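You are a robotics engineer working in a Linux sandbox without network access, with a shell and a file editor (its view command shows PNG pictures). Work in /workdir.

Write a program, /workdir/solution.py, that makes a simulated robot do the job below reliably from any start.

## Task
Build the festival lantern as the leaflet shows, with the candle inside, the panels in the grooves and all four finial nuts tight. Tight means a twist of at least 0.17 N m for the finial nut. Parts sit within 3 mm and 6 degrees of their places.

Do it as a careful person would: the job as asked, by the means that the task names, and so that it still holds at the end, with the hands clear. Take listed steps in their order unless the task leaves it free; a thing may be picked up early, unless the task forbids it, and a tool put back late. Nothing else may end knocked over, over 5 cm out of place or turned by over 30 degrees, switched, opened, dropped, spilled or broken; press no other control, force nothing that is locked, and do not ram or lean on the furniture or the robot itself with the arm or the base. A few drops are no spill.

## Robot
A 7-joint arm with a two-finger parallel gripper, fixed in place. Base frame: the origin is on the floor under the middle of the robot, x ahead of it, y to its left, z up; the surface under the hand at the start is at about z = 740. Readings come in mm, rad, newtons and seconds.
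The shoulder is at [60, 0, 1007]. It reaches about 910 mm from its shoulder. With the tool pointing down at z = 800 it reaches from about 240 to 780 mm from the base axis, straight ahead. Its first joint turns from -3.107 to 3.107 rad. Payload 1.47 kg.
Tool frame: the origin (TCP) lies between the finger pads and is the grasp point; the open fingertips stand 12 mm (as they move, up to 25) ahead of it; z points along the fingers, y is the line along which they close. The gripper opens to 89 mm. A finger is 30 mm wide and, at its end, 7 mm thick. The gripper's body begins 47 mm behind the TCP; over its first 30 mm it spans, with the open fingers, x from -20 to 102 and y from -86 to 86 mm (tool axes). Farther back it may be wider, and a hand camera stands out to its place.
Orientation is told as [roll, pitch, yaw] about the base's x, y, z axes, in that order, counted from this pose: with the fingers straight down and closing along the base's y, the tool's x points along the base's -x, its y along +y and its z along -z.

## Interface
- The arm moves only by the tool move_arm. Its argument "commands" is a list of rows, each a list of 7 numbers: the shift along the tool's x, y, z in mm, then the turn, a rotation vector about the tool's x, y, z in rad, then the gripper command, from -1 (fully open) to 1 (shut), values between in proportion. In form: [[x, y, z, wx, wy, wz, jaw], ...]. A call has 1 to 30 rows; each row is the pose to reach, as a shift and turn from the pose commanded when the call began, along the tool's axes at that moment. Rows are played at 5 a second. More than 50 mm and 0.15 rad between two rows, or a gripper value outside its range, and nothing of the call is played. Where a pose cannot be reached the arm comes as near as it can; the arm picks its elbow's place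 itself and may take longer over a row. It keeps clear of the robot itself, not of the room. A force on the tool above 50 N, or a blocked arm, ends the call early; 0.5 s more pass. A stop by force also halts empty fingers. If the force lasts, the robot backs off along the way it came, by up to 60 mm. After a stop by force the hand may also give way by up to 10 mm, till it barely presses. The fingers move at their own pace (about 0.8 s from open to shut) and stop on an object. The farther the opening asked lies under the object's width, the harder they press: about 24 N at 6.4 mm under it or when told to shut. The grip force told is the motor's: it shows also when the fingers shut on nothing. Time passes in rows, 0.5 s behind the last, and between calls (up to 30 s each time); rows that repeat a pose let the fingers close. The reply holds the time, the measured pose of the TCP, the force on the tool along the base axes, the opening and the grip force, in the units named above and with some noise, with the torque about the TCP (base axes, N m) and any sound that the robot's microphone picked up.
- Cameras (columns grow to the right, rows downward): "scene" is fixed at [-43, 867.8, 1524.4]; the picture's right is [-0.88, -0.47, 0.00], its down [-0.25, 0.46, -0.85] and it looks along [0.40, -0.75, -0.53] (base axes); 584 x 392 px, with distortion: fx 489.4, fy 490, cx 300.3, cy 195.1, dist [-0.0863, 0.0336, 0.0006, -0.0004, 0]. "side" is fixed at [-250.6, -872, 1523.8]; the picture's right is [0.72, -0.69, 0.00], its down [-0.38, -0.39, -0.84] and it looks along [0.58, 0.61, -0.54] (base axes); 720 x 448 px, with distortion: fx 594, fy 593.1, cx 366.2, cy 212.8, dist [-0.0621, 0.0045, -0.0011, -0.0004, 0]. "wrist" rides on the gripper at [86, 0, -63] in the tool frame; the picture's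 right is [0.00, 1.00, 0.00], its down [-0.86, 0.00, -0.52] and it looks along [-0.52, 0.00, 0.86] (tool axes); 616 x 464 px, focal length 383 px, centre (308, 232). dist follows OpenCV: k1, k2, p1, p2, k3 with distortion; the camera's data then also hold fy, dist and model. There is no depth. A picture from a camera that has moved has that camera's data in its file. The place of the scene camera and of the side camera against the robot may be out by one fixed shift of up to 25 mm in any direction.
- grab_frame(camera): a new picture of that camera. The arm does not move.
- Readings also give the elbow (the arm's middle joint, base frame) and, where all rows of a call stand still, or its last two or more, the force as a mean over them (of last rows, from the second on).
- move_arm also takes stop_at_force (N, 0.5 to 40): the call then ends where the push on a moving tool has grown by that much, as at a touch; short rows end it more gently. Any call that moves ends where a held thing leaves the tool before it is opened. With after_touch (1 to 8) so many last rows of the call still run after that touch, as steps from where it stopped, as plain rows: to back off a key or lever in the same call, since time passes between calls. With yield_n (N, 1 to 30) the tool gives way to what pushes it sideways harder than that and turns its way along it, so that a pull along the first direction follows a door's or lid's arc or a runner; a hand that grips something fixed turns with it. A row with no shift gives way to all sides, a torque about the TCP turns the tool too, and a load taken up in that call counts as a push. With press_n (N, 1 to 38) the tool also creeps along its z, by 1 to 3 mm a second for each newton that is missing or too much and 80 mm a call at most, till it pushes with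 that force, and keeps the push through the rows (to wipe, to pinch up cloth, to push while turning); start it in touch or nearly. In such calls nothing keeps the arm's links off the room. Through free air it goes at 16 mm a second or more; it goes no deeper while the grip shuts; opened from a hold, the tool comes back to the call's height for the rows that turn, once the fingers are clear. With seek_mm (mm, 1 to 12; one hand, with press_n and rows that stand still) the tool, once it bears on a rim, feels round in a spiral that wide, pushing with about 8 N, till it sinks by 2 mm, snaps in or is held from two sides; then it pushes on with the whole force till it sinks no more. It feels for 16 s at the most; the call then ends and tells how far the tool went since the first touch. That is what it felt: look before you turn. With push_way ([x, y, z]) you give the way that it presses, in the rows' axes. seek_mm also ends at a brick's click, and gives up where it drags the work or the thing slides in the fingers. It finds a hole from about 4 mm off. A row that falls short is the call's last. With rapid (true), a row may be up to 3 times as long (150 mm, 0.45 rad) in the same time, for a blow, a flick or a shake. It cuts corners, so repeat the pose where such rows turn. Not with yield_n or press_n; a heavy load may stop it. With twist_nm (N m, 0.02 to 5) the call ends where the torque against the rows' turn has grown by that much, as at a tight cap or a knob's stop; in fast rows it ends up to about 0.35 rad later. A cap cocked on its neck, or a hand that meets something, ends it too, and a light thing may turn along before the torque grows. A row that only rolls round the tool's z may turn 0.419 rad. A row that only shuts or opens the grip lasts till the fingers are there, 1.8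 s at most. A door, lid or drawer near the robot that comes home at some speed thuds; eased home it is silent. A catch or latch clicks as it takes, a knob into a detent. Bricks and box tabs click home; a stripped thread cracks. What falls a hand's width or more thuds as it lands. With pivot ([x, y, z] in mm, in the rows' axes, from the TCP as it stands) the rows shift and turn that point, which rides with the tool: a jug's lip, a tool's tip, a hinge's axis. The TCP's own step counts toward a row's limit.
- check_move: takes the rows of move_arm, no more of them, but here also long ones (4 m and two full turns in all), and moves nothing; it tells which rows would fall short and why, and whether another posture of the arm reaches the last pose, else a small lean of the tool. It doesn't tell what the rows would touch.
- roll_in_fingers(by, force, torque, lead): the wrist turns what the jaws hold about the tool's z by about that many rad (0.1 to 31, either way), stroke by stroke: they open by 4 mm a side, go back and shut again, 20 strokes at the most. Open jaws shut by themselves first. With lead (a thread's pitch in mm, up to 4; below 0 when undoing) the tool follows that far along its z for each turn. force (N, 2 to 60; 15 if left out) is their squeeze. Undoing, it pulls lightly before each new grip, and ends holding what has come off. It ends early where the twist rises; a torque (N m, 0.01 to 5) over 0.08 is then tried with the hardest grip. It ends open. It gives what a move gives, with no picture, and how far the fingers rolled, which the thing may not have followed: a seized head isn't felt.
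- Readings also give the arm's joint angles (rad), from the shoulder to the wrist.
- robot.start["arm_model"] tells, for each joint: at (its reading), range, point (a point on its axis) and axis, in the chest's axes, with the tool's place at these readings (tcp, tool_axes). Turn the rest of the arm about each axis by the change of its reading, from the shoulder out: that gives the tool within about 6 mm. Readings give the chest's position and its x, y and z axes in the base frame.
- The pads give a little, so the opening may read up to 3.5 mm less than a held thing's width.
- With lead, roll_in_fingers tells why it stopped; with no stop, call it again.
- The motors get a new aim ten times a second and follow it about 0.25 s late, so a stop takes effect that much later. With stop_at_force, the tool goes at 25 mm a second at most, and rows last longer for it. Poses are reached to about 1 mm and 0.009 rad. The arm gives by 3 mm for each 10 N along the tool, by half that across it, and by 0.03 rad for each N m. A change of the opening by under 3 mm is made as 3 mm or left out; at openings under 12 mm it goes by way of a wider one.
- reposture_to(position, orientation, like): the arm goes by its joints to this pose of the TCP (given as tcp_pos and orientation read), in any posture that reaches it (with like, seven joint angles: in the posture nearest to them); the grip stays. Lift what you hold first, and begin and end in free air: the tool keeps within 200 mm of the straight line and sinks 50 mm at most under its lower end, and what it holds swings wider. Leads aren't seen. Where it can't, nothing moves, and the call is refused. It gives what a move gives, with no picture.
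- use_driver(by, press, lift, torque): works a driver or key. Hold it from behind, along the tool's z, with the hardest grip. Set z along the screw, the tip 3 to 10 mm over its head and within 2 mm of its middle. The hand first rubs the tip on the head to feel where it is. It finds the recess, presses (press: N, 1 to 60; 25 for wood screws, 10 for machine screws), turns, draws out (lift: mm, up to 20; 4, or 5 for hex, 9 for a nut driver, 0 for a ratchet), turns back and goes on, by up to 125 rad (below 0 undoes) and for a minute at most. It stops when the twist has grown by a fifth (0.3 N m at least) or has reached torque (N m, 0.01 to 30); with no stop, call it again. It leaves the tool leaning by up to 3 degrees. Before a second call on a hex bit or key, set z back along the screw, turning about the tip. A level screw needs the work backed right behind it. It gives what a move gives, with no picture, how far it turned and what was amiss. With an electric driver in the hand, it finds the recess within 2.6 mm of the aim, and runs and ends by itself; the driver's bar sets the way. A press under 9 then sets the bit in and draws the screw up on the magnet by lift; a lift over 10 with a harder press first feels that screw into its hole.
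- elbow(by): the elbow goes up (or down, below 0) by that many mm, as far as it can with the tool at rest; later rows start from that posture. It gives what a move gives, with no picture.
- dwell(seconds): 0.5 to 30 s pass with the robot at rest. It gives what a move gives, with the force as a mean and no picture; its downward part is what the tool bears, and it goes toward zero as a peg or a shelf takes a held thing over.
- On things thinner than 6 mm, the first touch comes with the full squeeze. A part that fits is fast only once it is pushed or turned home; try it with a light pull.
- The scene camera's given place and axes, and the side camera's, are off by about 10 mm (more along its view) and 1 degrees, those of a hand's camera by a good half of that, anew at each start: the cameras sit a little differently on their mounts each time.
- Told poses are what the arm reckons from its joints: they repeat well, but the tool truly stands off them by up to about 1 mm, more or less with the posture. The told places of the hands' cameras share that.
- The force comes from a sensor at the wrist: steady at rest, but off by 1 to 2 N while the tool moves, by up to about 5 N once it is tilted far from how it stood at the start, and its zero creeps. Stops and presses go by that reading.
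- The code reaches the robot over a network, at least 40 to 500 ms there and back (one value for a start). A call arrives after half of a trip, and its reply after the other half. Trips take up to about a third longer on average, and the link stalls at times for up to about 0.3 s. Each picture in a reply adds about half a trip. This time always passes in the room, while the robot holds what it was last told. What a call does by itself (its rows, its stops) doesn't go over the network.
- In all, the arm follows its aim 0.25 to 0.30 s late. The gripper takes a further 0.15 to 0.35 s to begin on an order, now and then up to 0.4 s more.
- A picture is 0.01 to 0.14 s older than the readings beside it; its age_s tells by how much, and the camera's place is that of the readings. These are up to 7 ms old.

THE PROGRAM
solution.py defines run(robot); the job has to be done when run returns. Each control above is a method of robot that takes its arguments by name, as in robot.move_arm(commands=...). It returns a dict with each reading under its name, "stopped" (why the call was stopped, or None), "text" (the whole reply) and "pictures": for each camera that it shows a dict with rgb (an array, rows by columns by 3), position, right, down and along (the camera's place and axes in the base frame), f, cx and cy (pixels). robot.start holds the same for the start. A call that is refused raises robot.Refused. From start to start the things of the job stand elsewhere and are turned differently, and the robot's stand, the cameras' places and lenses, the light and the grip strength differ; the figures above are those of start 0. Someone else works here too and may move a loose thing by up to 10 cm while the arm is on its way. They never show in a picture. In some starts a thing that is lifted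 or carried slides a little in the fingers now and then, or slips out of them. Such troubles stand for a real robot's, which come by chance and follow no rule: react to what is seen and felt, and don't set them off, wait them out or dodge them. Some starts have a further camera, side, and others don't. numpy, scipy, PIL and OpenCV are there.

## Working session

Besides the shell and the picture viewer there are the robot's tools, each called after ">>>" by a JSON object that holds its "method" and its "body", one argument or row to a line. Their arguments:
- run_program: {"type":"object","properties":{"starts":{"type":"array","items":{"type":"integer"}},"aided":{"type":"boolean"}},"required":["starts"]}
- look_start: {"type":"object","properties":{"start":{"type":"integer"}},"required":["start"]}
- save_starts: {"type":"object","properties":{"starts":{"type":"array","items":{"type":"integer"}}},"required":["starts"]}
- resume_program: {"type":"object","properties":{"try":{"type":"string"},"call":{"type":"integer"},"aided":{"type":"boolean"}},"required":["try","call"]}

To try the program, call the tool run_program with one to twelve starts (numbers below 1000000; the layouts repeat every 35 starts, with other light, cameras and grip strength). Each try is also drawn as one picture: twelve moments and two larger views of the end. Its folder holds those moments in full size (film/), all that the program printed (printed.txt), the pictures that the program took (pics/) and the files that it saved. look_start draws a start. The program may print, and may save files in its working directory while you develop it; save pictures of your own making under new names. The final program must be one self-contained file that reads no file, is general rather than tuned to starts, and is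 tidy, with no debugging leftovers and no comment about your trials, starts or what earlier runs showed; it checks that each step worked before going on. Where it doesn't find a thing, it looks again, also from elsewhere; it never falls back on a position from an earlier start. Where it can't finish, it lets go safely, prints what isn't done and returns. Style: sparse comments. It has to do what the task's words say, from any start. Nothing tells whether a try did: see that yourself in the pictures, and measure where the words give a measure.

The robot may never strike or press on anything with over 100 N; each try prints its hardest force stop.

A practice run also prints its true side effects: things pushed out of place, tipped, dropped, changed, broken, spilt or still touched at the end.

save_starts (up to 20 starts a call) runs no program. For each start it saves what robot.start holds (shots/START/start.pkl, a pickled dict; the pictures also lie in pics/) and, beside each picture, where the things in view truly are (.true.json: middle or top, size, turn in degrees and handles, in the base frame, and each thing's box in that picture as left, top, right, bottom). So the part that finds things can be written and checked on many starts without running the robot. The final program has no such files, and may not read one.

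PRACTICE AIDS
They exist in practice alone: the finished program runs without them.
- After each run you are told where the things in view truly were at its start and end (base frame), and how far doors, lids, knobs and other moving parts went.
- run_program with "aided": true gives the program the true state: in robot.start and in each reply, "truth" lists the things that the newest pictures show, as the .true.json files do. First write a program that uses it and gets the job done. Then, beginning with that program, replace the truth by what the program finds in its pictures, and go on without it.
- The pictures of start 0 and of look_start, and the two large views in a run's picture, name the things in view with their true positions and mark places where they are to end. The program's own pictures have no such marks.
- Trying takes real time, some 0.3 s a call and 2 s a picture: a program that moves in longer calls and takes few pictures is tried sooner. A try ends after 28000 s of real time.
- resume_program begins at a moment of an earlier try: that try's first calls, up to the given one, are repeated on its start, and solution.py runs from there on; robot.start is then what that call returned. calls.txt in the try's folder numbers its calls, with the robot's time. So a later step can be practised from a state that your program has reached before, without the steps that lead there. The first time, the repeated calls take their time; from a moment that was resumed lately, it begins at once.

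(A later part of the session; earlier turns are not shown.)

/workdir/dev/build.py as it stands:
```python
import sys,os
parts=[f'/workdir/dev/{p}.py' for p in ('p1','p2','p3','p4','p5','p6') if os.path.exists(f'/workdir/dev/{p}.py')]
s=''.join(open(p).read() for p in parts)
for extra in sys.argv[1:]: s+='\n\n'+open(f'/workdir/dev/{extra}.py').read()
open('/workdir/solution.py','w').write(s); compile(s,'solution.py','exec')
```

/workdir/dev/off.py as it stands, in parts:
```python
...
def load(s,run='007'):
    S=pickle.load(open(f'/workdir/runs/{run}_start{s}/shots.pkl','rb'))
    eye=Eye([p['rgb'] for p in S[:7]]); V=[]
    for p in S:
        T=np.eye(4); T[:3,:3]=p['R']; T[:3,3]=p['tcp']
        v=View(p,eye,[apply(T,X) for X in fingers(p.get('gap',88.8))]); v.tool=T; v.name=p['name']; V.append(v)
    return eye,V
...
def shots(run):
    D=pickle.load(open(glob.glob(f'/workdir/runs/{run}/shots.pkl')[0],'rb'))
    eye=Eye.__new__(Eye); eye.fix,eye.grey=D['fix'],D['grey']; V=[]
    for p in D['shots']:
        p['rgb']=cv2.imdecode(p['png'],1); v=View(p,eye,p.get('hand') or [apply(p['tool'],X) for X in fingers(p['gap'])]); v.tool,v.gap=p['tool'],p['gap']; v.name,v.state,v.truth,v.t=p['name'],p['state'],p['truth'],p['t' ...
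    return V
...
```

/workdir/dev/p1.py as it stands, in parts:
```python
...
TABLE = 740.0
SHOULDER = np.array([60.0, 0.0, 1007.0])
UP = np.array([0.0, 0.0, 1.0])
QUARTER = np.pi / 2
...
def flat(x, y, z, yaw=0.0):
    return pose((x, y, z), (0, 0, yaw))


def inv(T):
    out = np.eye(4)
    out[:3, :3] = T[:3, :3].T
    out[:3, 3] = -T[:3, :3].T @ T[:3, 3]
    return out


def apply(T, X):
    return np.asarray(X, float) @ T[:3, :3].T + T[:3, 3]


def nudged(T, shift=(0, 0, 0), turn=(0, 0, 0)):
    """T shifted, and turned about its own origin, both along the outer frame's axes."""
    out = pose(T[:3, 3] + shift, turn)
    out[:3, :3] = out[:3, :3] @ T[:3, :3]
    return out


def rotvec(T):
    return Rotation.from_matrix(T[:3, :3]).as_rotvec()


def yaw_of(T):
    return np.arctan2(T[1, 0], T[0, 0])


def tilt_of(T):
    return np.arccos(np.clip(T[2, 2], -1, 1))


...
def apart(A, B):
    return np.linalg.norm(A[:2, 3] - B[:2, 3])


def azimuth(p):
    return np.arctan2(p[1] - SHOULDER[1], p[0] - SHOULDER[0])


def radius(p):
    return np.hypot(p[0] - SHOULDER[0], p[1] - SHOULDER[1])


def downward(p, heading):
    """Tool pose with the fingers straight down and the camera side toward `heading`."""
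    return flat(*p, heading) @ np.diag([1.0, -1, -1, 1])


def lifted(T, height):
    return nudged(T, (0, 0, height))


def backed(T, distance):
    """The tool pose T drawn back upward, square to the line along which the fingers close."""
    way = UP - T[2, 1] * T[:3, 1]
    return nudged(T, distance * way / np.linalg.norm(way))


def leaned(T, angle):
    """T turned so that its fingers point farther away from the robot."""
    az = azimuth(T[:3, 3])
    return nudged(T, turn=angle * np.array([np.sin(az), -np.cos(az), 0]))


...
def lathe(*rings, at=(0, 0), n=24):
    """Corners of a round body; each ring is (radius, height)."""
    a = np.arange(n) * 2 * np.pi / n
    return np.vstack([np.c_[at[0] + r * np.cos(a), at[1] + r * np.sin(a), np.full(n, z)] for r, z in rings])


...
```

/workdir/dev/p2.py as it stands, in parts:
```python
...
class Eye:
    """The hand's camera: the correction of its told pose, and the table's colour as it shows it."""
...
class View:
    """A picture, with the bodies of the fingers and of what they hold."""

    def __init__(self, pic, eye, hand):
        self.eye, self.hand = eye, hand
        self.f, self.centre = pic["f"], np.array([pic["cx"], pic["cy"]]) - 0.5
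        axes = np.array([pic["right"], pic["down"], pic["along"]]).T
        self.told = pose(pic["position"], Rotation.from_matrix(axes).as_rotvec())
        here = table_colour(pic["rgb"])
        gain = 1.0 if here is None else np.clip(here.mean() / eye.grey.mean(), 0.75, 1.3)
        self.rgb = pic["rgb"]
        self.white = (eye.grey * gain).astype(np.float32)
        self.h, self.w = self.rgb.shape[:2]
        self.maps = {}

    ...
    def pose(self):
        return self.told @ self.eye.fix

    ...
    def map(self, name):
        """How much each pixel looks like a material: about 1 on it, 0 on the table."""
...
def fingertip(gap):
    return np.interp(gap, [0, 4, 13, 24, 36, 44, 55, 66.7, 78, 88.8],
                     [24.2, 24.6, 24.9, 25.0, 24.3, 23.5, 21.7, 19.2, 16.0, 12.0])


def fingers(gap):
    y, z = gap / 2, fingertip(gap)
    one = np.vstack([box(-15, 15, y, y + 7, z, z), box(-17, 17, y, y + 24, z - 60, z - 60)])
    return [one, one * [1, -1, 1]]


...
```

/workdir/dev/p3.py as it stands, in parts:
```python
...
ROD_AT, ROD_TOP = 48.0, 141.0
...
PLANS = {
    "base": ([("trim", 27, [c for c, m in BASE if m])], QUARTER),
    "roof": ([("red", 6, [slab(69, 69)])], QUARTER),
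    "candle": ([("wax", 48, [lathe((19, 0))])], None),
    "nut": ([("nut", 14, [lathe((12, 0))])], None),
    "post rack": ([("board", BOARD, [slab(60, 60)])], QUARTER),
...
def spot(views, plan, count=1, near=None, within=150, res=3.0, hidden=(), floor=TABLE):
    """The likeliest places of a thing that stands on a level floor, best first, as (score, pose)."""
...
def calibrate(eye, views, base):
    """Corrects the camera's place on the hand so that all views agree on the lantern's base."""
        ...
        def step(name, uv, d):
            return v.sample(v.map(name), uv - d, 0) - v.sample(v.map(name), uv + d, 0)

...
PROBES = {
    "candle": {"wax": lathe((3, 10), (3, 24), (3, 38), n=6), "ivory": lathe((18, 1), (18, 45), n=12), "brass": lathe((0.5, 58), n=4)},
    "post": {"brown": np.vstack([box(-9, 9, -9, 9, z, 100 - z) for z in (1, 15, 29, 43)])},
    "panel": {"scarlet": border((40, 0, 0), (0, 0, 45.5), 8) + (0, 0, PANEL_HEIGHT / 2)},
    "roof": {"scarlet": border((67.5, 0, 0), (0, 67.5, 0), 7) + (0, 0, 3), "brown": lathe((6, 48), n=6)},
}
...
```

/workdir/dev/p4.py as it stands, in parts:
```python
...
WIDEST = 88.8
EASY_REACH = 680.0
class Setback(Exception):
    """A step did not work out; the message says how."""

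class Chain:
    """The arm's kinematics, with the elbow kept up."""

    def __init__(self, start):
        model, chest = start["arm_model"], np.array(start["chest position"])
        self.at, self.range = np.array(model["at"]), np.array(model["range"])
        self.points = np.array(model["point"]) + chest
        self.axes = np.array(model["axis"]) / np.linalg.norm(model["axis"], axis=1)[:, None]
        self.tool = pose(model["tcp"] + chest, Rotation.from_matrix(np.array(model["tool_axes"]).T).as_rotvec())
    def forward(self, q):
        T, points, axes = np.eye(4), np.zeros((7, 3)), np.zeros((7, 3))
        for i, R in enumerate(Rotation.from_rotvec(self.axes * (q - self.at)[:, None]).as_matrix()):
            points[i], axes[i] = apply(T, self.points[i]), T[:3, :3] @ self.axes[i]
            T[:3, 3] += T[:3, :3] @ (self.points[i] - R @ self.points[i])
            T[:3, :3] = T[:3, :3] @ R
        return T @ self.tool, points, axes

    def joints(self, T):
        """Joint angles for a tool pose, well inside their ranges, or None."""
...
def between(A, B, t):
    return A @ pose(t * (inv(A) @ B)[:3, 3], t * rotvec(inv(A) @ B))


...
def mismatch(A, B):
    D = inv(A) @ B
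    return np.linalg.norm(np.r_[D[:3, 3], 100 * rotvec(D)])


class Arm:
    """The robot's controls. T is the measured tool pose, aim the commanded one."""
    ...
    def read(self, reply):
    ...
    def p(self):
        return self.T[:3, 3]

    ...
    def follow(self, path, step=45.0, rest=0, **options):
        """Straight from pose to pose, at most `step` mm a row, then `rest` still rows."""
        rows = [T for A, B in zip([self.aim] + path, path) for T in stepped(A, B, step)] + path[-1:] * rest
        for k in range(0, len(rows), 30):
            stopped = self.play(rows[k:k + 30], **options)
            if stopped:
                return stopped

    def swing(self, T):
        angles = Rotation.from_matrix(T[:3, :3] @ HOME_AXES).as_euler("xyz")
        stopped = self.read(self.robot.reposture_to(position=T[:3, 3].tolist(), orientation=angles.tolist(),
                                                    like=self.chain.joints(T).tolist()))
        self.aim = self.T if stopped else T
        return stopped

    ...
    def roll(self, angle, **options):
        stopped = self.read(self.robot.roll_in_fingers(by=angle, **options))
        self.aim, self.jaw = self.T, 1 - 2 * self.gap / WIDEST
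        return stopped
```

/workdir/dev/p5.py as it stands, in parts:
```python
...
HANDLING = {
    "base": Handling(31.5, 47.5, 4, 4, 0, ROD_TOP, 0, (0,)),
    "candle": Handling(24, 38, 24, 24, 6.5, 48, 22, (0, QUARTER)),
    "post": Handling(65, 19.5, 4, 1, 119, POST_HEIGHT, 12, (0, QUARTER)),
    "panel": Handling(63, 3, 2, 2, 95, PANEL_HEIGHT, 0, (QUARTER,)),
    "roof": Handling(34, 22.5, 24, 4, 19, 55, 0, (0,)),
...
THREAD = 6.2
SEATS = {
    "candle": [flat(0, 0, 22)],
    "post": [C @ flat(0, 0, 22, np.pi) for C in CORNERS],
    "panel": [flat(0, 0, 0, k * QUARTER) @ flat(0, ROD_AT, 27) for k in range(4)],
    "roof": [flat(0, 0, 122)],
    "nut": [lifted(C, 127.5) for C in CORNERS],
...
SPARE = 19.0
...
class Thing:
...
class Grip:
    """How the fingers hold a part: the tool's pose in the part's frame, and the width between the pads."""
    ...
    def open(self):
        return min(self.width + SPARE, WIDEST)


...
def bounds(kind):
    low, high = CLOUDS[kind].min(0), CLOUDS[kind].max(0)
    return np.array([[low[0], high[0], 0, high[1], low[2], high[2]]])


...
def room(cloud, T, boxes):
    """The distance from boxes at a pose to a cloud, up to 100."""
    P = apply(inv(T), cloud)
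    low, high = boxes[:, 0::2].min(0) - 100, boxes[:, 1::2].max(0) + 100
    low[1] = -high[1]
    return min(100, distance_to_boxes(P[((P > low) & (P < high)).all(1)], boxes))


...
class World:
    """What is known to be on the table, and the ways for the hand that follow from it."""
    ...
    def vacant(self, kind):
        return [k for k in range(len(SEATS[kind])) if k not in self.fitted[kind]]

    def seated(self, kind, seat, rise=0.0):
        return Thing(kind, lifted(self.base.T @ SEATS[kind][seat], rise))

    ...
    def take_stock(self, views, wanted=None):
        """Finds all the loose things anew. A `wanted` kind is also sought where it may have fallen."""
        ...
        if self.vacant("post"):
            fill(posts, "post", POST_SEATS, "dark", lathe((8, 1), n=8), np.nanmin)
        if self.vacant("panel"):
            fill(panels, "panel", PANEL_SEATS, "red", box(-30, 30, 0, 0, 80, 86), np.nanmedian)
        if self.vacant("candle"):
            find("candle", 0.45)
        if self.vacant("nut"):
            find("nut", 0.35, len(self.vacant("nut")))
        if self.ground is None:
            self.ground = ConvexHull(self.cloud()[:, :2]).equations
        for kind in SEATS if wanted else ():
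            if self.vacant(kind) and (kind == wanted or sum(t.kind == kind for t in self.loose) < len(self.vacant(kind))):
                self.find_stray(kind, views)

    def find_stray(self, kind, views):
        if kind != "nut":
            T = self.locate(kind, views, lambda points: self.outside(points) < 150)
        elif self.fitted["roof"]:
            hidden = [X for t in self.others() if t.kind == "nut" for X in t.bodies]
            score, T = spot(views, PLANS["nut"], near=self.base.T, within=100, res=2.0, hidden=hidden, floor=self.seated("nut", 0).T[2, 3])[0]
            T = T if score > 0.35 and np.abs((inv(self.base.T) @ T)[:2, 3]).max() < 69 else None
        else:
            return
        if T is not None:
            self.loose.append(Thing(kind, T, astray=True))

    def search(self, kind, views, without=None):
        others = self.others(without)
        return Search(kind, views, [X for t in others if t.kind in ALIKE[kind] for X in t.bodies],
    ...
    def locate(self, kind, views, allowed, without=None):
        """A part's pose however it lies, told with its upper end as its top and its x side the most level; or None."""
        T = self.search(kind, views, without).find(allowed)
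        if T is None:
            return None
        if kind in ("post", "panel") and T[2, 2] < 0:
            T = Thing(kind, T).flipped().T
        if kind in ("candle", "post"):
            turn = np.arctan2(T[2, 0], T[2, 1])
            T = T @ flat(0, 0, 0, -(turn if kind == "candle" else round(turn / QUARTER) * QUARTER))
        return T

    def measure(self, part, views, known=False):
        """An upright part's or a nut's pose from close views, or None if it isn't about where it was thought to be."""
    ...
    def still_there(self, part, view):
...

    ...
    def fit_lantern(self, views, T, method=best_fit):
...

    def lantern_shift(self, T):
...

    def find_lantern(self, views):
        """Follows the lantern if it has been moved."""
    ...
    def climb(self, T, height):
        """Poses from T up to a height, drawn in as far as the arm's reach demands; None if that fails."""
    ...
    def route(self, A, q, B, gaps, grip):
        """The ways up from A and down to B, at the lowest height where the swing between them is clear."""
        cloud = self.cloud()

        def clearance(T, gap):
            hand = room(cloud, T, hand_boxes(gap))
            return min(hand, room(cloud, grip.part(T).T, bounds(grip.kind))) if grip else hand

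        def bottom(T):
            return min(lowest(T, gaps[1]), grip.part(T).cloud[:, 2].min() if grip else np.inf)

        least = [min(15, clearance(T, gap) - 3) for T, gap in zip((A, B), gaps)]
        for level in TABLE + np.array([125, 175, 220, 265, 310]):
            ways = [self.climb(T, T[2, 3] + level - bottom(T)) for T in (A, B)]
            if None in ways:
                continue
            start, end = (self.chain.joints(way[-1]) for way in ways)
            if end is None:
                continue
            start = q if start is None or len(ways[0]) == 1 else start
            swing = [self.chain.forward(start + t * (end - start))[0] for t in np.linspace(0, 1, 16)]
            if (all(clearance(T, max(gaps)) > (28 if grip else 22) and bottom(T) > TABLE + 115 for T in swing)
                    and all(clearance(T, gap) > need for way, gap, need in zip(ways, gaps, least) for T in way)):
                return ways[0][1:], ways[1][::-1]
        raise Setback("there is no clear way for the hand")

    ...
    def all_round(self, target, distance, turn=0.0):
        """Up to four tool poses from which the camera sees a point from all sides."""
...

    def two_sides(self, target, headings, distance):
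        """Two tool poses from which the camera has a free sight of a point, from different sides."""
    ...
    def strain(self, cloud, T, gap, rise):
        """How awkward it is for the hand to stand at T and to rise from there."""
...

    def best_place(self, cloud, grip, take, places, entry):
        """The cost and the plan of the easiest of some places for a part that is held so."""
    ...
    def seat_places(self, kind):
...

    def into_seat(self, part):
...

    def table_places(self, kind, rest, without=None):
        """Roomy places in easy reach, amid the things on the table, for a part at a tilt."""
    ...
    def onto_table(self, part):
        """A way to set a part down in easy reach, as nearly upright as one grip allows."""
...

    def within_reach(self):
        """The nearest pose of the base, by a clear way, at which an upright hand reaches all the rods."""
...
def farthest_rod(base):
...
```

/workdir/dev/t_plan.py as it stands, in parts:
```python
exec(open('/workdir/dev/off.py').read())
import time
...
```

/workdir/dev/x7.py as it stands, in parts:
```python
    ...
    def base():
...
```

```bash
cd /workdir && grep -B3 -E "\] in " runs/015_start6/log.txt | cut -c1-120 | tail -24; grep -E "nut" runs/015_start6/log.txt | cut -c1-150 | tail; python3 -c "
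import pickle;s=pickle.load(open('/workdir/shots/0/start.pkl','rb'));print(s['arm_model']['range'])"
python3 - <<'E'
def sub(f,a,b):
    s=open(f).read(); assert s.count(a)==1,(f,a,s.count(a)); open(f,'w').write(s.replace(a,b))
p4,p5='/workdir/dev/p4.py','/workdir/dev/p5.py'
sub(p4,'''class Chain:''','''class Lost(Setback):
    """The held part has left the fingers."""


class Chain:''')
sub(p4,'''        stopped = self.read(self.robot.roll_in_fingers(by=angle, **options))
        self.aim, self.jaw = self.T, 1 - 2 * self.gap / WIDEST
        return stopped
''','''        """Turns what is between the fingers, then unwinds the wrist. Gives the reason if it ended early."""
        wrist = self.q[6]
        stopped = self.read(self.robot.roll_in_fingers(by=angle, **options))
        self.aim, self.jaw = self.T, 1 - 2 * self.gap / WIDEST
        self.follow([self.aim @ flat(0, 0, 0, t * (wrist - self.q[6])) for t in (1 / 3, 2 / 3, 1)])
        return stopped
''')
sub(p5,'''        if self.ground is None:
            self.ground = ConvexHull(self.cloud()[:, :2]).equations
        for kind in SEATS if wanted else ():
            if self.vacant(kind) and (kind == wanted or sum(t.kind == kind for t in self.loose) < len(self.vacant(kind))):
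                self.find_stray(kind, views)
''','''        for kind in SEATS if wanted else ():
            missing = len(self.vacant(kind)) - sum(t.kind == kind for t in self.loose)
            for _ in range(max(missing, kind == wanted and len(SEATS[kind]) > 1)):
                if not self.find_stray(kind, views):
                    break
''')
sub(p5,'''        else:
            return
        if T is not None:
            self.loose.append(Thing(kind, T, astray=True))
''','''        else:
            T = None
        if T is not None:
            self.loose.append(Thing(kind, T, astray=True))
        return T is not None
''')
sub(p5,'''round(turn / QUARTER) * QUARTER))
        return T
''','''round(turn / QUARTER) * QUARTER))
        self.loose = [t for t in self.loose if t is without or t.kind != kind or room(t.cloud, T, bounds(kind)) > -3]
        return T
''')
sub(p5,'''        cloud = self.cloud()

        def clearance(T, gap):''','''        if apart(A, B) < 4 and np.linalg.norm(rotvec(inv(A) @ B)) < 0.03:
            return ([B], [B]) if B[2, 3] > A[2, 3] else ([], [A, B])
        cloud = self.cloud()

        def clearance(T, gap):''')
E
cat > dev/p6.py <<'E'


# ---------------------------------------------------------------- the job

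SEARCH = np.vstack([np.zeros(3), lathe((1.3, 0), n=6), lathe((2.6, 0), n=12)])
VIEW_DISTANCE = {"candle": 110, "post": 90, "panel": 90, "roof": 110, "nut": 125, "base": 80}
SLIDE = 25.0    # allowance for a part that has slid down in the fingers
PITCH = 1.0
FIRM, TIGHT = 0.3, 0.21
TRIES = 8


class Job:
    def __init__(self, robot):
        self.robot, self.arm = robot, Arm(robot)
        self.world = World(self.arm.chain)
        self.eye = self.grip = self.lost_at = None
        self.rounds = self.misses = 0
        self.bias, self.tight = np.zeros(3), set()

    # moving and looking

    def check_hold(self):
        grip = self.grip
        if grip and abs(self.arm.gap - grip.width) > min(4, grip.width / 2):
            self.grip, self.lost_at = None, grip.part(self.arm.T).middle
            raise Lost(f"the {grip.kind} has left the fingers")

    def expect_free(self, stopped):
        self.check_hold()
        if stopped:
            raise Setback(f"a move was {stopped}")

    def travel(self, T, gap=WIDEST):
        """Up, over and down to T. An empty hand opens to `gap` on the way."""
        arm = self.arm
        up, down = self.world.route(arm.aim, arm.q, T, (arm.gap, arm.gap if self.grip else gap), self.grip)
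        self.expect_free(arm.follow(up, step=30))
        if not self.grip:
            arm.open(gap)
        if mismatch(arm.aim, down[0]) > 1:
            self.expect_free(arm.swing(down[0]))
        self.expect_free(arm.follow(down, step=12, rest=1, **({"stop_at_force": 8} if len(down) > 1 else {})))

    def snap(self, T=None):
        if T is not None:
            self.travel(T)
        hand = [apply(self.arm.T, X) for X in fingers(self.arm.gap)] + (self.grip.part(self.arm.T).bodies if self.grip else [])
        return self.robot.grab_frame(camera="wrist")["pictures"]["wrist"], hand

    def look(self, T=None):
        return View(*self.snap(T), self.eye)

    def survey(self):
        """Looks over the whole table, from other places each time, and finds everything on it."""
        world = self.world
        ring, offset = ((520, 0), (520, 12), (560, 6), (500, -7))[self.rounds % 4]
        self.rounds += 1
        angles = np.radians(np.arange(-55, 96, 25) + offset)
        shots = [self.snap(leaned(downward([SHOULDER[0] + ring * np.cos(a), ring * np.sin(a), TABLE + 440], a), 0.54))
                 for a in angles[::1 if azimuth(self.arm.p) < angles.mean() else -1]]
        self.eye = self.eye or Eye([picture["rgb"] for picture, _ in shots])
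        views = [View(*shot, self.eye) for shot in shots]
        if world.ground is None:
            return self.find_base(views)
        world.find_lantern(views)
        x, y, _ = world.base.middle if self.lost_at is None else self.lost_at
        views += [self.look(T) for T in world.all_round(np.array([x, y, TABLE + 40]), 230, 0.5 * self.misses)]
        world.take_stock(views, self.wanted())

    def find_base(self, views):
        """Finds the bare base, and corrects the camera's place by views all round it."""
        world = self.world
        score, T = max((spot([v], PLANS["base"])[0] for v in views), key=lambda found: found[0])
        if score < 0.15:
            raise Setback("the base isn't to be seen")
        world.base = Thing("base", T)
        world.take_stock(views)
        world.base.T, share = calibrate(self.eye, views + [self.look(P) for P in world.all_round(T[:3, 3] + 30 * UP, 180)], T)
        if share < 0.6:
            self.eye.fix = np.eye(4)
            raise Setback("the views of the base don't agree")
        world.take_stock(views)
        world.ground = ConvexHull(world.cloud()[:, :2]).equations

    def lantern_stands(self):
        """Whether, seen from where the hand is, the lantern stands where it is thought to."""
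        T, share, _ = self.world.fit_lantern([self.look()], self.world.base.T, fit)
        return share > 0.45 and self.world.lantern_shift(T) < 1.8

    def measure_lantern(self):
        world, target = self.world, self.world.base.middle
        views = [self.look(T) for T in world.two_sides(target, azimuth(target) + np.arange(-3, 4) * np.pi / 4, 220)]
        T, share, _ = world.fit_lantern(views, world.base.T)
        if share < 0.45:
            raise Setback("the lantern isn't where it was")
        if world.lantern_shift(T) > 1.2:
            world.base.T, self.bias = T, np.zeros(3)

    def examine(self, part):
        """Takes a close look at a part and corrects its pose; searches round it if it doesn't stand there."""
        world, views = self.world, []
        for searched in (False, True):
            if part.upright or part.kind == "nut":
                top = part.middle + HANDLING[part.kind].top / 2 * UP
                headings = azimuth(top) + np.arange(-3, 4) * np.pi / 4 + 0.3 * (self.misses % 3 + searched)
                if part.kind == "panel":
                    headings = yaw_of(part.T) + QUARTER * np.arange(4)
                views = [self.look(T) for T in world.two_sides(top, headings, VIEW_DISTANCE[part.kind])]
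                T = world.measure(part, views)
                if T is not None:
                    part.T = T
                    return
            elif searched:
                return
            if searched or part.kind not in PROBES:
                break
            views += [self.look(T) for T in world.all_round(part.middle, 140, 0.5 * self.misses)]
            T = world.locate(part.kind, views, lambda points: np.linalg.norm(points - part.middle, axis=1) < 100, part)
            if T is None:
                break
            part.T = T
        raise Setback(f"the {part.kind} isn't where it was")

    # handling

    def take(self, part, plan, lift=25, look=True):
        arm, world, grip, h = self.arm, self.world, plan.grip, HANDLING[part.kind]
        way = world.climb(backed(plan.take, 30), plan.take[2, 3] + h.top - h.point + 48)
        if way is None:
            raise Setback(f"the {part.kind} is out of reach")
        self.travel(way[-1], grip.open)
        if look and not world.still_there(part, self.look()):
            raise Setback(f"the {part.kind} has moved")
        self.expect_free(arm.follow(way[::-1] + [plan.take], step=4, stop_at_force=5))
        arm.open(0)
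        if abs(arm.gap - grip.width) > min(3.5, grip.width / 2):
            arm.open(grip.open)
            raise Setback(f"the fingers didn't get the {part.kind}")
        self.grip, world.loose = grip, [t for t in world.loose if t is not part]
        self.expect_free(arm.follow([backed(plan.take, lift)], step=8))

    def release(self):
        self.arm.open(self.grip.width + SPARE - 4)
        self.grip = None

    def lower(self, T, marks, end):
        """Straight down to the height `end` over T, slowly near the marked heights. True if it met something."""
        heights, h = [], self.arm.aim[2, 3] - T[2, 3]
        while h > end:
            h = max(end, h - (1.5 if any(-5 < h - mark < 20 for mark in marks) else 5))
            heights.append(h)
        stopped = self.arm.follow([lifted(T, h) for h in heights], stop_at_force=6)
        self.check_hold()
        return bool(stopped)

    def set_down(self, plan):
        self.travel(lifted(plan.leave, SLIDE + 15))
        if not self.lower(plan.leave, (0,), -8):
            raise Setback(f"the {self.grip.kind} found no table under it")
        part = self.grip.part(plan.leave)
        self.world.loose.append(part)
        self.release()
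        self.expect_free(self.arm.follow([backed(self.arm.aim, 20)], step=10))
        return part

    def put_aside(self):
        world, kind = self.world, self.grip.kind
        for rest in (0, *HANDLING[kind].rests):
            plan = world.best_place(world.cloud(), self.grip, None, world.table_places(kind, rest), 0)[1]
            if plan:
                return self.set_down(plan)
        raise Setback(f"there is no room to put the {kind} down")

    def bring_base_near(self):
        """Moves the bare base to where an upright hand reaches its farthest rod."""
        world = self.world
        plan = world.plan(world.base, [world.within_reach()], 0, 20)
        if plan is None:
            raise Setback("the base is out of reach")
        self.take(world.base, plan, lift=12)
        try:
            self.expect_free(self.arm.follow([lifted(plan.leave, 12)], step=8, rest=1))
        finally:
            if self.grip:
                self.lower(lifted(self.arm.aim, plan.leave[2, 3] - self.arm.aim[2, 3]), (0,), -8)
                world.base.T = flat(*self.grip.part(self.arm.aim).T[:2, 3], TABLE, yaw_of(self.grip.part(self.arm.aim).T))
                self.release()
        self.examine(world.base)

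    def fetch(self, kind):
        """Takes a part in a grip that serves for its seat, first setting it up or nearer if need be."""
        world = self.world
        parts = sorted((t for t in world.loose if t.kind == kind), key=lambda t: (not t.astray, radius(t.middle)))
        if not parts:
            raise Setback(f"no {kind} is to be seen")
        part = parts[self.misses // 2 % len(parts)]
        for _ in range(5):
            self.examine(part)
            plan = world.into_seat(part)
            if plan:
                return self.take(part, plan)
            plan = world.onto_table(part)
            if plan is None:
                raise Setback(f"the hand finds no grip on the {kind}")
            self.take(part, plan)
            part = self.set_down(plan)
        raise Setback(f"the {kind} doesn't stay upright")

    def choose_seat(self):
        """The seat for the held part, the plan for it, and the tool's pose over it."""
        world, grip = self.world, self.grip
        entry = HANDLING[grip.kind].entry
        plan = world.best_place(world.cloud(), grip, None, world.seat_places(grip.kind), entry)[1]
        if plan is None:
            raise Setback(f"the hand can't bring the {grip.kind} to its seat")
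        place = grip.part(plan.leave).T
        seat = min(world.vacant(grip.kind), key=lambda k: apart(world.seated(grip.kind, k).T, place))
        return seat, plan, lifted(plan.leave, SLIDE + max(entry + 5, TABLE + ROD_TOP - place[2, 3]))

    def feel_in(self, plan):
        """Lowers the held part into its seat, trying all round till it goes in. Gives how high the tool stays."""
        arm, kind, T = self.arm, self.grip.kind, plan.leave
        entry = rim = HANDLING[kind].entry
        # In a shallow seat a part that has slid stops as high as one on the rim, so the rim is felt too.
        shallow = entry < SLIDE
        for offset in [SEARCH[0], 4.5 * T[:3, 1]] * shallow + list(SEARCH):
            aim = nudged(T, self.bias + offset)
            self.expect_free(arm.follow([lifted(aim, arm.aim[2, 3] - T[2, 3])], step=10))
            if not self.lower(aim, (entry, 0), plan.early or -5) and not plan.early:
                raise Setback(f"the {kind} found no seat")
            high = arm.p[2] - T[2, 3]
            if high < rim - min(0.5 * entry, 30):
                self.bias = self.bias + offset / 2
                return high
            rim = max(rim, high) if shallow else rim
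            self.expect_free(arm.follow([lifted(arm.aim, 3 + entry * shallow)], step=10))
        raise Setback(f"the {kind} doesn't go in")

    def upright_at(self, point, gap):
        """An upright tool pose at a point of the lantern, turned as the hand is if that is there already."""
        arm, cloud = self.arm, self.world.cloud()
        if apart(arm.aim, pose(point)) < 8 and tilt_of(arm.aim) > np.pi - 0.03:
            return downward(point + self.bias, yaw_of(arm.aim))
        choices = [downward(point + self.bias, yaw_of(self.world.base.T) + k * QUARTER) for k in range(4)]
        return min(choices, key=lambda T: self.world.strain(cloud, lifted(T, 12), gap, 30))

    def excess(self, part, most):
        """Feels with the fingertips how far a part stands above its pose, which is `most` at the most."""
        arm, h = self.arm, HANDLING[part.kind]
        T = self.upright_at(apply(part.T, (0, 0, h.top + fingertip(h.probe))), h.probe)
        highest = Thing(part.kind, lifted(part.T, most))
        self.world.loose.append(highest)
        try:
            self.travel(lifted(T, most + 12), h.probe)
        finally:
            self.world.loose.remove(highest)
        high = arm.p[2] - T[2, 3] if self.lower(T, (0, most), -4) else -np.inf
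        self.expect_free(arm.follow([lifted(arm.aim, 12)], step=12))
        return high

    def install(self):
        """Seats the held part in the lantern and makes sure that it is down."""
        world, kind = self.world, self.grip.kind
        seat, plan, over = self.choose_seat()
        try:
            self.travel(over)
            if kind != "roof" and not self.lantern_stands():
                self.measure_lantern()
                seat, plan, over = self.choose_seat()
                self.travel(over)
            high = self.feel_in(plan)
            self.release()
        except Lost:
            if apart(self.arm.T, over) > 8:
                raise
            high = min(HANDLING[kind].entry, 50)
        if high > 1.5:
            part = world.seated(kind, seat, THREAD * (kind == "nut"))
            high = self.excess(part, high)
            if abs(high) > 2:
                self.lost_at, part.T = part.middle, lifted(part.T, max(high, 0))
                plan = world.into_seat(part) if high > 0 else None
                if plan:
                    self.take(part, plan, look=False)
                raise Setback(f"the {kind} isn't down in its seat")
        world.fitted[kind].append(seat)

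    def tighten(self, seat):
        """Runs a nut down its rod, tightens it, and feels that it has come down onto the roof."""
        arm, nut, h = self.arm, self.world.seated("nut", seat), HANDLING["nut"]
        home = self.upright_at(apply(nut.T, (0, 0, 28)), h.width + SPARE - 4)
        self.travel(lifted(home, THREAD), h.width + SPARE - 4)
        arm.open(0)
        if abs(arm.gap - h.width) > 3.5:
            arm.open(h.width + SPARE)
            self.world.fitted["nut"].remove(seat)
            raise Setback("the nut isn't on its rod")

        def holds(angle, torque):
            stopped = arm.roll(angle, force=15, torque=torque, lead=PITCH)
            self.expect_free(arm.follow([lifted(home, max(0.5, arm.p[2] - home[2, 3]))], step=10))
            return "twist" in (stopped or "")

        if self.misses > 1:
            holds(-2 * np.pi, FIRM)
        run_down = any(holds(angle, torque) for angle, torque in ((18, FIRM), (18, FIRM), (8, FIRM), (6, TIGHT)))
        if not run_down or not (holds(1.5, FIRM) or holds(1.5, TIGHT)):
            raise Setback("the nut doesn't get tight")
        if abs(self.excess(nut, THREAD)) > 2:
            raise Setback("the nut binds before it is down")
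        self.tight.add(seat)

    # the whole

    def wanted(self):
        return next((kind for kind in SEATS if self.world.vacant(kind)), None)

    def progress(self):
        return sum(map(len, self.world.fitted.values())) + len(self.tight)

    def undone(self):
        counts = {f"{kind} to be fitted": len(self.world.vacant(kind)) for kind in SEATS}
        counts["nut to be tightened"] = len(SEATS["nut"]) - len(self.tight)
        return [f"{count} x {what}" for what, count in counts.items() if count]

    def advance(self):
        world = self.world
        slack = set(world.fitted["nut"]) - self.tight
        if self.grip:
            self.install()
        elif slack:
            self.tighten(min(slack))
        elif not self.progress() and farthest_rod(world.base.T) > EASY_REACH:
            self.bring_base_near()
        else:
            if self.wanted() == "roof":
                self.measure_lantern()
            self.fetch(self.wanted())

    def build(self):
        """Goes on step by step. After a setback it frees the hand, looks at everything again and tries anew."""
        self.arm.follow(self.world.climb(self.arm.aim, TABLE + 380) or [])
        unsure, farthest = True, 0
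        while self.undone() and self.misses < TRIES:
            try:
                if unsure:
                    if self.grip and self.grip.kind != "panel":
                        self.put_aside()
                    self.survey()
                    unsure = False
                self.advance()
            except (Setback, self.robot.Refused) as why:
                print(f"Setback: {why}")
                unsure, self.misses = True, self.misses + 1
            if self.progress() > farthest:
                farthest, self.misses, self.lost_at = self.progress(), 0, None

    def step_back(self):
        arm = self.arm
        if self.grip:
            try:
                self.put_aside()
            except Setback:
                arm.follow([lifted(arm.aim, TABLE - arm.p[2])], step=4, stop_at_force=6)
                arm.open(arm.gap + SPARE)
        arm.follow(self.world.climb(arm.aim, TABLE + 300) or [], step=25)
        arm.open(WIDEST)


def run(robot):
    job = Job(robot)
    job.build()
    job.step_back()
    if job.undone():
        print("Not done: " + ", ".join(job.undone()))
E
python3 - <<'E'
def sub(f,a,b):
    s=open(f).read(); assert s.count(a)==1,(f,a,s.count(a)); open(f,'w').write(s.replace(a,b))
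sub('/workdir/dev/p2.py','def __init__(self, pic, eye, hand):','def __init__(self, pic, hand, eye):')
sub('/workdir/dev/off.py',"v=View(p,eye,[apply(T,X) for X in fingers(p.get('gap',88.8))])","v=View(p,[apply(T,X) for X in fingers(p.get('gap',88.8))],eye)")
sub('/workdir/dev/off.py',"v=View(p,eye,p.get('hand') or [apply(p['tool'],X) for X in fingers(p['gap'])])","v=View(p,p.get('hand') or [apply(p['tool'],X) for X in fingers(p['gap'])],eye)")
E
cat dev/t_plan.py
```

```text
[431s]   lower True short 94.7 [356.7 250.8 955.7] [-0.6 -0.3  1. ] gap 2.9
[434s]   lower True short 94.5 [357.4 251.1 955.5] [-0.6 -0.3  0.8] gap 2.9
[442s]   lower True short -0.4 [356.4 251.1 860.6] [-1.4 -1.1  0.9] gap 2.9
[442s] in -0.4 bias [0.3 0.6 0. ]
--
[489s]   lower True short 94.9 [407.2 334.  955.9] [-0.6 -0.3  0.4] gap 2.9
[492s]   lower True short 95.0 [406.3 334.1 956. ] [-0.5 -0.5  0.2] gap 2.9
[501s]   lower True short 0.0 [405.4 332.5 861. ] [-0.7 -0.6  0.6] gap 2.9
[501s] in 0.0 bias [-0.3  0.6  0. ]
--
[561s]   lower True short 18.2 [378.6 288.2 935.2] [-1.  -0.5  0.1] gap 22.9
[564s]   lower True short 18.2 [381.  289.1 935.2] [-1.   0.2 -0.5] gap 22.9
[569s]   lower True short -0.6 [380.8 290.8 916.4] [-0.7  0.1  0. ] gap 22.9
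[569s] in -0.6 bias [0.8 1.2 0. ]
--
[684s]   lower True short 7.1 [315.6 278.  908.8] [-0.6 -0.4  0.6] gap 23.2
[687s]   lower True short 5.8 [315.4 276.4 907.5] [-0.5 -0.6  0.2] gap 23.2
[690s]   lower True short 0.2 [315.1 275.1 901.9] [-0.6 -0.3  0.5] gap 23.2
[690s] in 0.2 bias [0.5 0.7 0. ]
--
[941s]   lower True short 6.9 [448.5 308.3 908.6] [-0.7 -0.4  1.1] gap 23.9
[944s]   lower True short 6.1 [446.8 307.5 907.8] [-0.7 -0.8  0.4] gap 23.9
[948s]   lower True short -0.1 [446.8 306.9 901.6] [-0.5 -0.6  0.8] gap 23.9
[948s] in -0.1 bias [-0.2  0.7  0. ]
[55s] survey 11 base (380.9,291.2,740.0 y58.6 t0) [('leaflet', 546, 544), ('roof', 335, 570), ('post rack', 116, 525), ('nut board', 647, 141), ('pane
[585s] examine 53 nut (580.5,68.3,744.5 y-77.5 t42)
[604s] take nut (582.1,61.1,769.7 y-77.5 t180) gap 23.2 grip 27.7
[638s] examine 56 nut (323.3,562.6,740.7 y-90.0 t0)
[662s] take nut (323.3,562.6,768.7 y60.0 t180) gap 23.6 grip 28.2
[855s] !! SETBACK in check_nut the nut isn't tight (315.3,274.9,896.8 y-154.2 t180) gap 36.0
[887s] survey 65 base (381.0,291.0,740.0 y58.2 t0) [('leaflet', 546, 540), ('post rack', 116, 525), ('nut board', 647, 141), ('panel rack', 476, 159),
[902s] examine 67 nut (637.1,-1.1,740.1 y-90.0 t0)
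[923s] take nut (637.1,-1.1,768.1 y0.0 t180) gap 23.9 grip 27.9
[1117s] !! SETBACK in check_nut the nut isn't tight (446.7,307.2,895.7 y21.4 t180) gap 36.4
[[-3.05433, 3.05433], [-2.02458, 2.05949], [-3.05433, 3.05433], [-0.05236, 3.15905], [-3.05433, 3.05433], [-1.65806, 3.10669], [-3.05433, 3.05433]]
exec(open('/workdir/dev/off.py').read())
import time
def world(s):
    st=pickle.load(open(f'/workdir/shots/{s}/start.pkl','rb')); W=World(Chain(st))
    W.base=Thing('base',tru(s,'lantern base')[0])
    for k,n in (('candle','electric candle'),('post','grooved post'),('panel','lantern panel'),('roof','lantern roof'),('nut','finial nut')):
        for T in tru(s,n):
            if k=='nut':
                x=[x for x in ALL[s] if x['name']==n and np.hypot(x['centre'][0]-T[0,3],x['centre'][1]-T[1,3])<3][0]
                if x['tilt']>20:
                    t=min(NUT_RESTS,key=lambda r:abs(r-np.radians(x['tilt'])))
                    T=flat(T[0,3],T[1,3],TABLE,np.radians(x['yaw']))@pose(w=(0,t,0)); T=nudged(T,[*(np.array(x['centre'][:2])-apply(T,(0,0,12))[:2]),TABLE-Thing('nut',T).cloud[:,2].min()])
            W.loose.append(Thing(k,T))
    for k,r in (('post','post rack'),('panel','panel rack')):
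        P=[t.T for t in W.loose if t.kind==k]; c=np.mean([T[:3,3] for T in P],0)
        W.loose.append(Thing(r,flat(c[0],c[1],TABLE,yaw_of(P[0]))))
    for T in tru(s,'finial holder'): W.loose.append(Thing('nut board',T))
    W.ground=ConvexHull(W.cloud()[:,:2]).equations
    return W
if __name__=='__main__':
  for s in map(int,sys.argv[1:]):
    W=world(s); t0=time.time(); out=[]
    if max(radius((W.base.T@C)[:3,3]) for C in CORNERS)>EASY_REACH:
        try:
            goal=W.within_reach(); P=W.plan(W.base,[goal],0,20)
            out.append(f'drag {apart(goal,W.base.T):.0f}/{np.degrees(yaw_of(inv(goal)@W.base.T)):.0f} '+(f'p{np.degrees(np.arccos(-P.take[2,2])):.0f}' if P else 'NONE')); W.base.T=goal
        except Setback as e: out.append('DRAG FAIL')
    for kind in SEATS:
        for _ in range(12):
            if not W.vacant(kind): break
            part=min((t for t in W.loose if t.kind==kind),key=lambda t:radius(t.middle))
            try: W.viewpoints(apply(part.T,(0,0,HANDLING[kind].top)),azimuth(part.middle)+np.arange(-3,4)*np.pi/4,100)
            except Setback: out.append('NOVIEW')
            P=W.into_seat(part,W.vacant(kind)); seat=bool(P)
            if not P: P=W.onto_table(part) if kind!='panel' else None
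            if not P: out.append(f'{kind} NONE r{radius(part.middle):.0f}'); W.loose.remove(part); W.fitted[kind].append(W.vacant(kind)[0]); continue
            ang=lambda T: np.degrees(np.arccos(np.clip(-T[2,2],-1,1)))
            try:
                A=lifted(P.take,30); W.route(A,W.chain.joints(A),lifted(P.leave,HANDLING[kind].entry+15),HANDLING[kind].width,part,inv(part.T)@P.take)
            except Setback: out.append('NOROUTE')
            if seat:
                if ang(P.take)>1: out.append(f'{kind} p{ang(P.take):.0f}')
                k=min(W.vacant(kind),key=lambda k:apart(W.base.T@SEATS[kind][k],P.place)); W.fitted[kind].append(k); W.loose.remove(part)
            else:
                out.append(f'{kind} ferry r{radius(part.middle):.0f} t{np.degrees(tilt_of(part.T)):.0f}->{np.degrees(tilt_of(P.place)):.0f} p{ang(P.take):.0f}/{ang(P.leave):.0f}'); part.T=P.place
    print(s,f'{time.time()-t0:.0f}s',out,flush=True)
```

```bash
cd /workdir && python3 - <<'E'
s=open('dev/t_plan.py').read()
s=s[:s.index("if __name__")].replace("T=flat(T[0,3],T[1,3],TABLE,np.radians(x['yaw']))@pose(w=(0,t,0))","T=flat(T[0,3],T[1,3],TABLE,np.radians(x['yaw'])+QUARTER)@pose(w=(t,0,0))")
s+='''ang=lambda T: np.degrees(np.arccos(np.clip(-T[2,2],-1,1)))
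def bring(W,part,out):
    kind=part.kind
    for _ in range(5):
        P=W.into_seat(part); seat=bool(P)
        if not P: P=W.onto_table(part)
        if not P: out.append(f'{kind} NONE r{radius(part.middle):.0f} t{np.degrees(tilt_of(part.T)):.0f}'); break
        h=HANDLING[kind]
        if W.climb(backed(P.take,30),P.take[2,3]+h.top-h.point+48) is None: out.append('NOCLIMB')
        W.loose.remove(part); place=P.grip.part(P.leave)
        try:
            A=backed(P.take,25); W.route(A,W.chain.joints(A),lifted(P.leave,SLIDE+max(h.entry+5,TABLE+ROD_TOP-place.T[2,3]) if seat else 40),(P.grip.width,)*2,P.grip)
        except Setback: out.append('NOROUTE '+kind)
        if seat:
            if ang(P.take)>1 or P.early: out.append(f'{kind} p{ang(P.take):.0f}/{ang(P.leave):.0f} w{P.grip.width:.0f} e{P.early:.0f}')
            return min(W.vacant(kind),key=lambda k:apart(W.seated(kind,k).T,place.T))
        out.append(f'{kind} ferry r{radius(part.middle):.0f} t{np.degrees(tilt_of(part.T)):.0f}->{np.degrees(tilt_of(place.T)):.0f} p{ang(P.take):.0f}/{ang(P.leave):.0f}'); part=place; W.loose.append(part)
    W.loose.remove(part); return W.vacant(kind)[0]
def near(W,out):
    if farthest_rod(W.base.T)>EASY_REACH:
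        try:
            goal=W.within_reach(); P=W.plan(W.base,[goal],0,20)
            out.append(f'drag {apart(goal,W.base.T):.0f}/{np.degrees(yaw_of(inv(goal)@W.base.T)):.0f} '+(f'p{ang(P.take):.0f}' if P else 'NONE')); W.base.T=goal
        except Setback as e: out.append('DRAG FAIL')
if __name__=='__main__':
  for s in map(int,sys.argv[1:]):
    W=world(s); t0=time.time(); out=[]; near(W,out)
    for kind in SEATS:
        while W.vacant(kind):
            part=min((t for t in W.loose if t.kind==kind),key=lambda t:radius(t.middle))
            k=bring(W,part,out); W.fitted[kind].append(k)
    print(s,f'{time.time()-t0:.0f}s',out,flush=True)
'''
open('dev/t_plan.py','w').write(s)
E
export OMP_NUM_THREADS=1 OPENBLAS_NUM_THREADS=1; (python3 dev/t_plan.py 9 13 0 19 31 > /tmp/o1 2>&1 &  python3 dev/t_plan.py 25 1 6 2 34 > /tmp/o2 2>&1; wait); cat /tmp/o1 /tmp/o2
```

```text
9 24s ['drag 77/-0 p0', 'panel p20/20 w83 e45', 'roof p10/10 w22 e0', 'nut ferry r781 t0->0 p20/20']
13 29s ['panel p10/10 w83 e44', 'roof p20/20 w22 e0', 'nut ferry r724 t90->42 p15/50', 'nut ferry r500 t42->0 p0/42', 'nut ferry r803 t0->0 p30/30']
0 26s []
19 18s ['post p20/20 w20 e0', 'post p20/20 w20 e0']
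31 34s ['drag 97/-0 p0', 'roof p10/10 w22 e0', 'nut ferry r545 t0->0 p10/10', 'nut ferry r820 t0->0 p30/30']
25 26s ['panel p10/10 w83 e44', 'roof p30/30 w22 e0', 'nut ferry r769 t0->0 p20/20']
1 35s ['drag 114/-0 p0', 'panel p10/10 w3 e0', 'roof p10/10 w22 e0', 'nut ferry r724 t138->90 p10/38', 'nut ferry r500 t90->42 p0/48', 'nut ferry r500 t42->0 p0/42']
6 29s ['nut ferry r524 t42->0 p0/42']
2 28s ['roof p40/40 w22 e0', 'nut ferry r569 t138->42 p60/36', 'nut ferry r500 t42->0 p10/32', 'nut ferry r770 t0->0 p20/20']
34 30s ['drag 38/0 p0', 'nut ferry r654 t42->0 p0/42', 'nut ferry r754 t0->0 p10/10']
```

```bash
cd /workdir && cat > dev/dbg.py <<'E'
import pickle, os, time as _time, traceback
np.set_printoptions(precision=1,suppress=True,linewidth=170)
_LOG=open('log.txt','w'); _SH=[]; _J=[None]; _N=[0]; _ST={}
START=int(os.getcwd().split('start')[-1])
DROPS={}; STOP={}; NOSCREW=False; RESUME=None
def L(*a):
    J=_J[0]; print(f"[{J.arm.reply['time_s']:.0f}s c{_N[0]}]",*a,file=_LOG,flush=True)
def ps(T): return f"({T[0,3]:.1f},{T[1,3]:.1f},{T[2,3]:.1f} y{np.degrees(yaw_of(T)):.1f} t{np.degrees(tilt_of(T)):.0f})" if T is not None else None
class _Counted:
    def __init__(s,r): s.r=r
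    def __getattr__(s,n):
        f=getattr(s.r,n)
        if n in('start','Refused'): return f
        def g(**k): _N[0]+=1; return f(**k)
        return g
def _wrap(cls,name,before=None,after=None):
    f=getattr(cls,name)
    def g(self,*a,**k):
        if before: before(self,*a,**k)
        try: r=f(self,*a,**k)
        except Setback as e:
            if not getattr(e,'seen',0): e.seen=1; L('!! SETBACK in',name,str(e)[:110],ps(_J[0].arm.T),'gap',_J[0].arm.gap); _save()
            raise
        if after: after(self,r,*a,**k)
        return r
    setattr(cls,name,g)
def _save():
    J=_J[0]; pickle.dump(dict(shots=_SH,fix=J.eye.fix if J.eye else None,grey=J.eye.grey if J.eye else None),open('shots.pkl','wb')); pickle.dump(_ST,open('states.pkl','wb'))
def _state(J):
    W=J.world; g=J.grip
    return dict(base=None if W.base is None else W.base.T.copy(),fitted={k:list(v) for k,v in W.fitted.items()},loose=[(t.kind,t.T.copy(),t.astray) for t in W.loose],ground=W.ground,
                grip=g and (g.kind,g.tool,g.width),lost_at=J.lost_at,bias=J.bias,tight=set(J.tight),misses=J.misses,rounds=J.rounds,aim=J.arm.aim,jaw=J.arm.jaw,eye=J.eye and (J.eye.fix,J.eye.grey))
def _load(J,S):
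    W=J.world; W.base=Thing('base',S['base']); W.fitted=S['fitted']; W.loose=[Thing(*t) for t in S['loose']]; W.ground=S['ground']
    J.grip=S['grip'] and Grip(*S['grip']); J.lost_at,J.bias,J.tight,J.misses,J.rounds=[S[k] for k in('lost_at','bias','tight','misses','rounds')]
    J.arm.aim,J.arm.jaw=S['aim'],S['jaw']; J.eye=Eye.__new__(Eye); J.eye.fix,J.eye.grey=S['eye']
def _mark(J,*a):
    _ST[_N[0]]=dict(_state(J),what=traceback.extract_stack()[-3].line)
def _snap(J,T=None):
    if T is not None: J.travel(T)
    hand=[apply(J.arm.T,X) for X in fingers(J.arm.gap)]+(J.grip.part(J.arm.T).bodies if J.grip else [])
    r=J.robot.grab_frame(camera='wrist'); p=r['pictures']['wrist']
    q={k:v for k,v in p.items() if k!='rgb'}; q['png']=cv2.imencode('.png',p['rgb'])[1]
    who=[f.name for f in traceback.extract_stack() if f.name in('survey','find_base','examine','take','lantern_stands','measure_lantern')][-1:]
    _SH.append(dict(q,hand=hand,tool=J.arm.T.copy(),gap=J.arm.gap,name=who[0] if who else '?',state=_state(J),truth=r.get('truth'),t=J.arm.reply['time_s']))
    return p,hand
Job.snap=_snap
def _true(kind,p):
    tr=[q for s in _SH[-3:] for q in (s['truth'] or []) if kind in q['name'] and 'holder' not in q['name']]
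    if not tr: return ''
    q=min(tr,key=lambda q:np.linalg.norm(np.array(q['centre'])-p)); return f"TRUE {q['centre']} y{q['yaw']} t{q['tilt']}"
def _init(s,r,*a):
    _J[0]=s
_wrap(Job,'__init__',after=_init)
_wrap(Job,'survey',before=_mark,after=lambda s,r:L('survey',len(_SH),'base',ps(s.world.base.T),' '.join(f"{t.kind}{'*'*t.astray}({t.T[0,3]:.0f},{t.T[1,3]:.0f})" for t in s.world.loose)))
_wrap(Job,'find_base',after=lambda s,r,v:L('calibrated',s.eye.fix[:3,3],np.degrees(rotvec(s.eye.fix))))
_wrap(Job,'examine',after=lambda s,r,p:L('examine',len(_SH),p.kind,ps(p.T),p.middle,_true(p.kind,p.middle)))
_wrap(Job,'take',after=lambda s,r,p,P,**k:L('take',p.kind,ps(P.take),'leave',ps(P.leave),f'early {P.early:.0f} gap',s.arm.gap,'grip',s.arm.reply['finger_force']))
_wrap(World,'fit_lantern',after=lambda s,r,v,T,*a:L('  lantern',len(_SH),ps(r[0]),f'd{s.lantern_shift(r[0]):.1f} share {r[1]:.2f}/{r[2]}'))
_wrap(World,'locate',after=lambda s,r,k,*a:L('  locate',len(_SH),k,ps(r),'' if r is None else Thing(k,r).middle,'' if r is None else _true(k,Thing(k,r).middle)))
_wrap(Job,'lower',after=lambda s,r,T,m,d:L('  lower',r,f'high {s.arm.p[2]-T[2,3]:.1f}',s.arm.p,s.arm.force,'gap',s.arm.gap))
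_wrap(Job,'feel_in',after=lambda s,r,P:L('in',f'{r:.1f}','bias',s.bias))
_wrap(Job,'excess',after=lambda s,r,*a:L('excess',f'{r:.1f}'))
_wrap(Job,'set_down',after=lambda s,r,p:L('set down',ps(r.T)))
def _drop(J):
    kind=J.grip.kind; key=(kind,len(J.world.fitted[kind]))
    f=DROPS.get(START,{}).pop(key,None)
    if f is None: return
    A=J.arm; over=J.choose_seat()[2]
    if f>=1: J.travel(over)
    else:
        up,down=J.world.route(A.aim,A.q,over,(A.gap,A.gap),J.grip); A.follow(up,step=30)
        if f>0: A.swing(between(A.aim,down[0],f) if A.chain.joints(between(A.aim,down[0],f)) is not None else A.chain.forward(A.q+f*(A.chain.joints(down[0])-A.q))[0])
    L('DROP',key,f,J.grip.part(A.T).middle); A.open(J.grip.open); A.open(0)
_wrap(Job,'install',before=_drop)
class _Stop(BaseException): pass
def _adv(J):
    if J.progress()>=STOP.get(START,99): raise _Stop
    _mark(J)
_wrap(Job,'advance',before=_adv)
for _n in('travel','tighten','fetch','measure_lantern','put_aside','bring_base_near'): _wrap(Job,_n)
_tighten=Job.tighten
Job.tighten=lambda s,seat: s.tight.add(seat) if NOSCREW else _tighten(s,seat)
_wrap(World,'measure',after=lambda s,r,p,v,**k:(k or r is None) and L('  recheck' if k else '  measure',len(_SH),ps(r),None if r is None else round(apart(r,p.T),1)))
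_read=Arm.read
def _rd(s,reply):
    if _J[0] and 'fingers rolled' in reply: s.reply=reply; L('roll',reply['fingers rolled'],reply['tcp_pos'],reply['stopped'],reply.get('sound'))
    return _read(s,reply)
Arm.read=_rd
def _play(s,r,path,**k):
    if r and 'force on the tool' not in r: L('stop:',r[:100])
    if s.reply.get('sound'): L('sound',s.reply['sound'])
_wrap(Arm,'play',after=_play)
_wrap(Arm,'swing',after=lambda s,r,T:(r or s.reply.get('sound')) and L('swing:',r,s.reply.get('sound')))
_run=run
def _resumed(robot):
    folder,call=RESUME; S=pickle.load(open(f'/workdir/runs/{folder}/states.pkl','rb'))[call]
    s0=pickle.load(open(f'/workdir/shots/{START%35}/start.pkl','rb')); _N[0]=call
    if 'tcp_pos' not in robot.start: robot.start.update(robot.dwell(seconds=0.5))
    for k in ('arm_model','chest position'): robot.start.setdefault(k,s0[k])
    J=Job(robot); _load(J,S)
    climb,survey=J.world.climb,J.survey
    def once(*a): J.world.climb=climb
    J.world.climb=once
    if 'survey' not in S['what']:
        def skip(): J.survey=survey; del J.put_aside
        J.survey=skip; J.put_aside=lambda:None
    J.build(); J.step_back(); print(J.undone())
def run(robot):
    t0=_time.time(); robot=_Counted(robot)
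    try: (_resumed if RESUME else _run)(robot)
    except _Stop: _J[0].step_back()
    except Exception: print(traceback.format_exc()[-600:]); L(traceback.format_exc())
    _save(); J=_J[0]
    print('END',{k:len(v) for k,v in J.world.fitted.items()},'tight',len(J.tight),f"{J.arm.reply['time_s']:.0f}s real {_time.time()-t0:.0f}s cpu {_time.process_time():.0f}")
E
cat > dev/x8.py <<'E'
def _panel_test(J):
    W,A=J.world,J.arm
    A.follow(W.climb(A.aim,TABLE+380)); J.survey()
    J.wanted=lambda:'panel'
    for n in range(2):
        J.fetch('panel')
        spots=W.table_places('panel',0); J.travel(lifted(spots[0]@J.grip.tool,130))
        A.open(30); A.open(0)
        try: J.check_hold()
        except Lost: pass
        J.survey()
        J.fetch('panel')
        place=W.table_places('panel',0); P=W.best_place(W.cloud(),J.grip,None,[lifted(p,100) for p in place],0)[1]
        J.travel(P.leave); J.look(); part=J.grip.part(A.T); L('HELD',ps(part.T),part.middle,_true('panel',part.middle),A.gap)
        J.put_aside(); W.loose=[t for t in W.loose if not(t.kind=='panel' and not t.upright)]+[Thing('roof',t.T) for t in []]
        break
def run(robot):
    robot=_Counted(robot); J=Job(robot)
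    try: _panel_test(J)
    except Exception: print(traceback.format_exc()[-600:]); L(traceback.format_exc())
    _save()
E
python3 dev/build.py dbg x8
```

```text
(no output)
```

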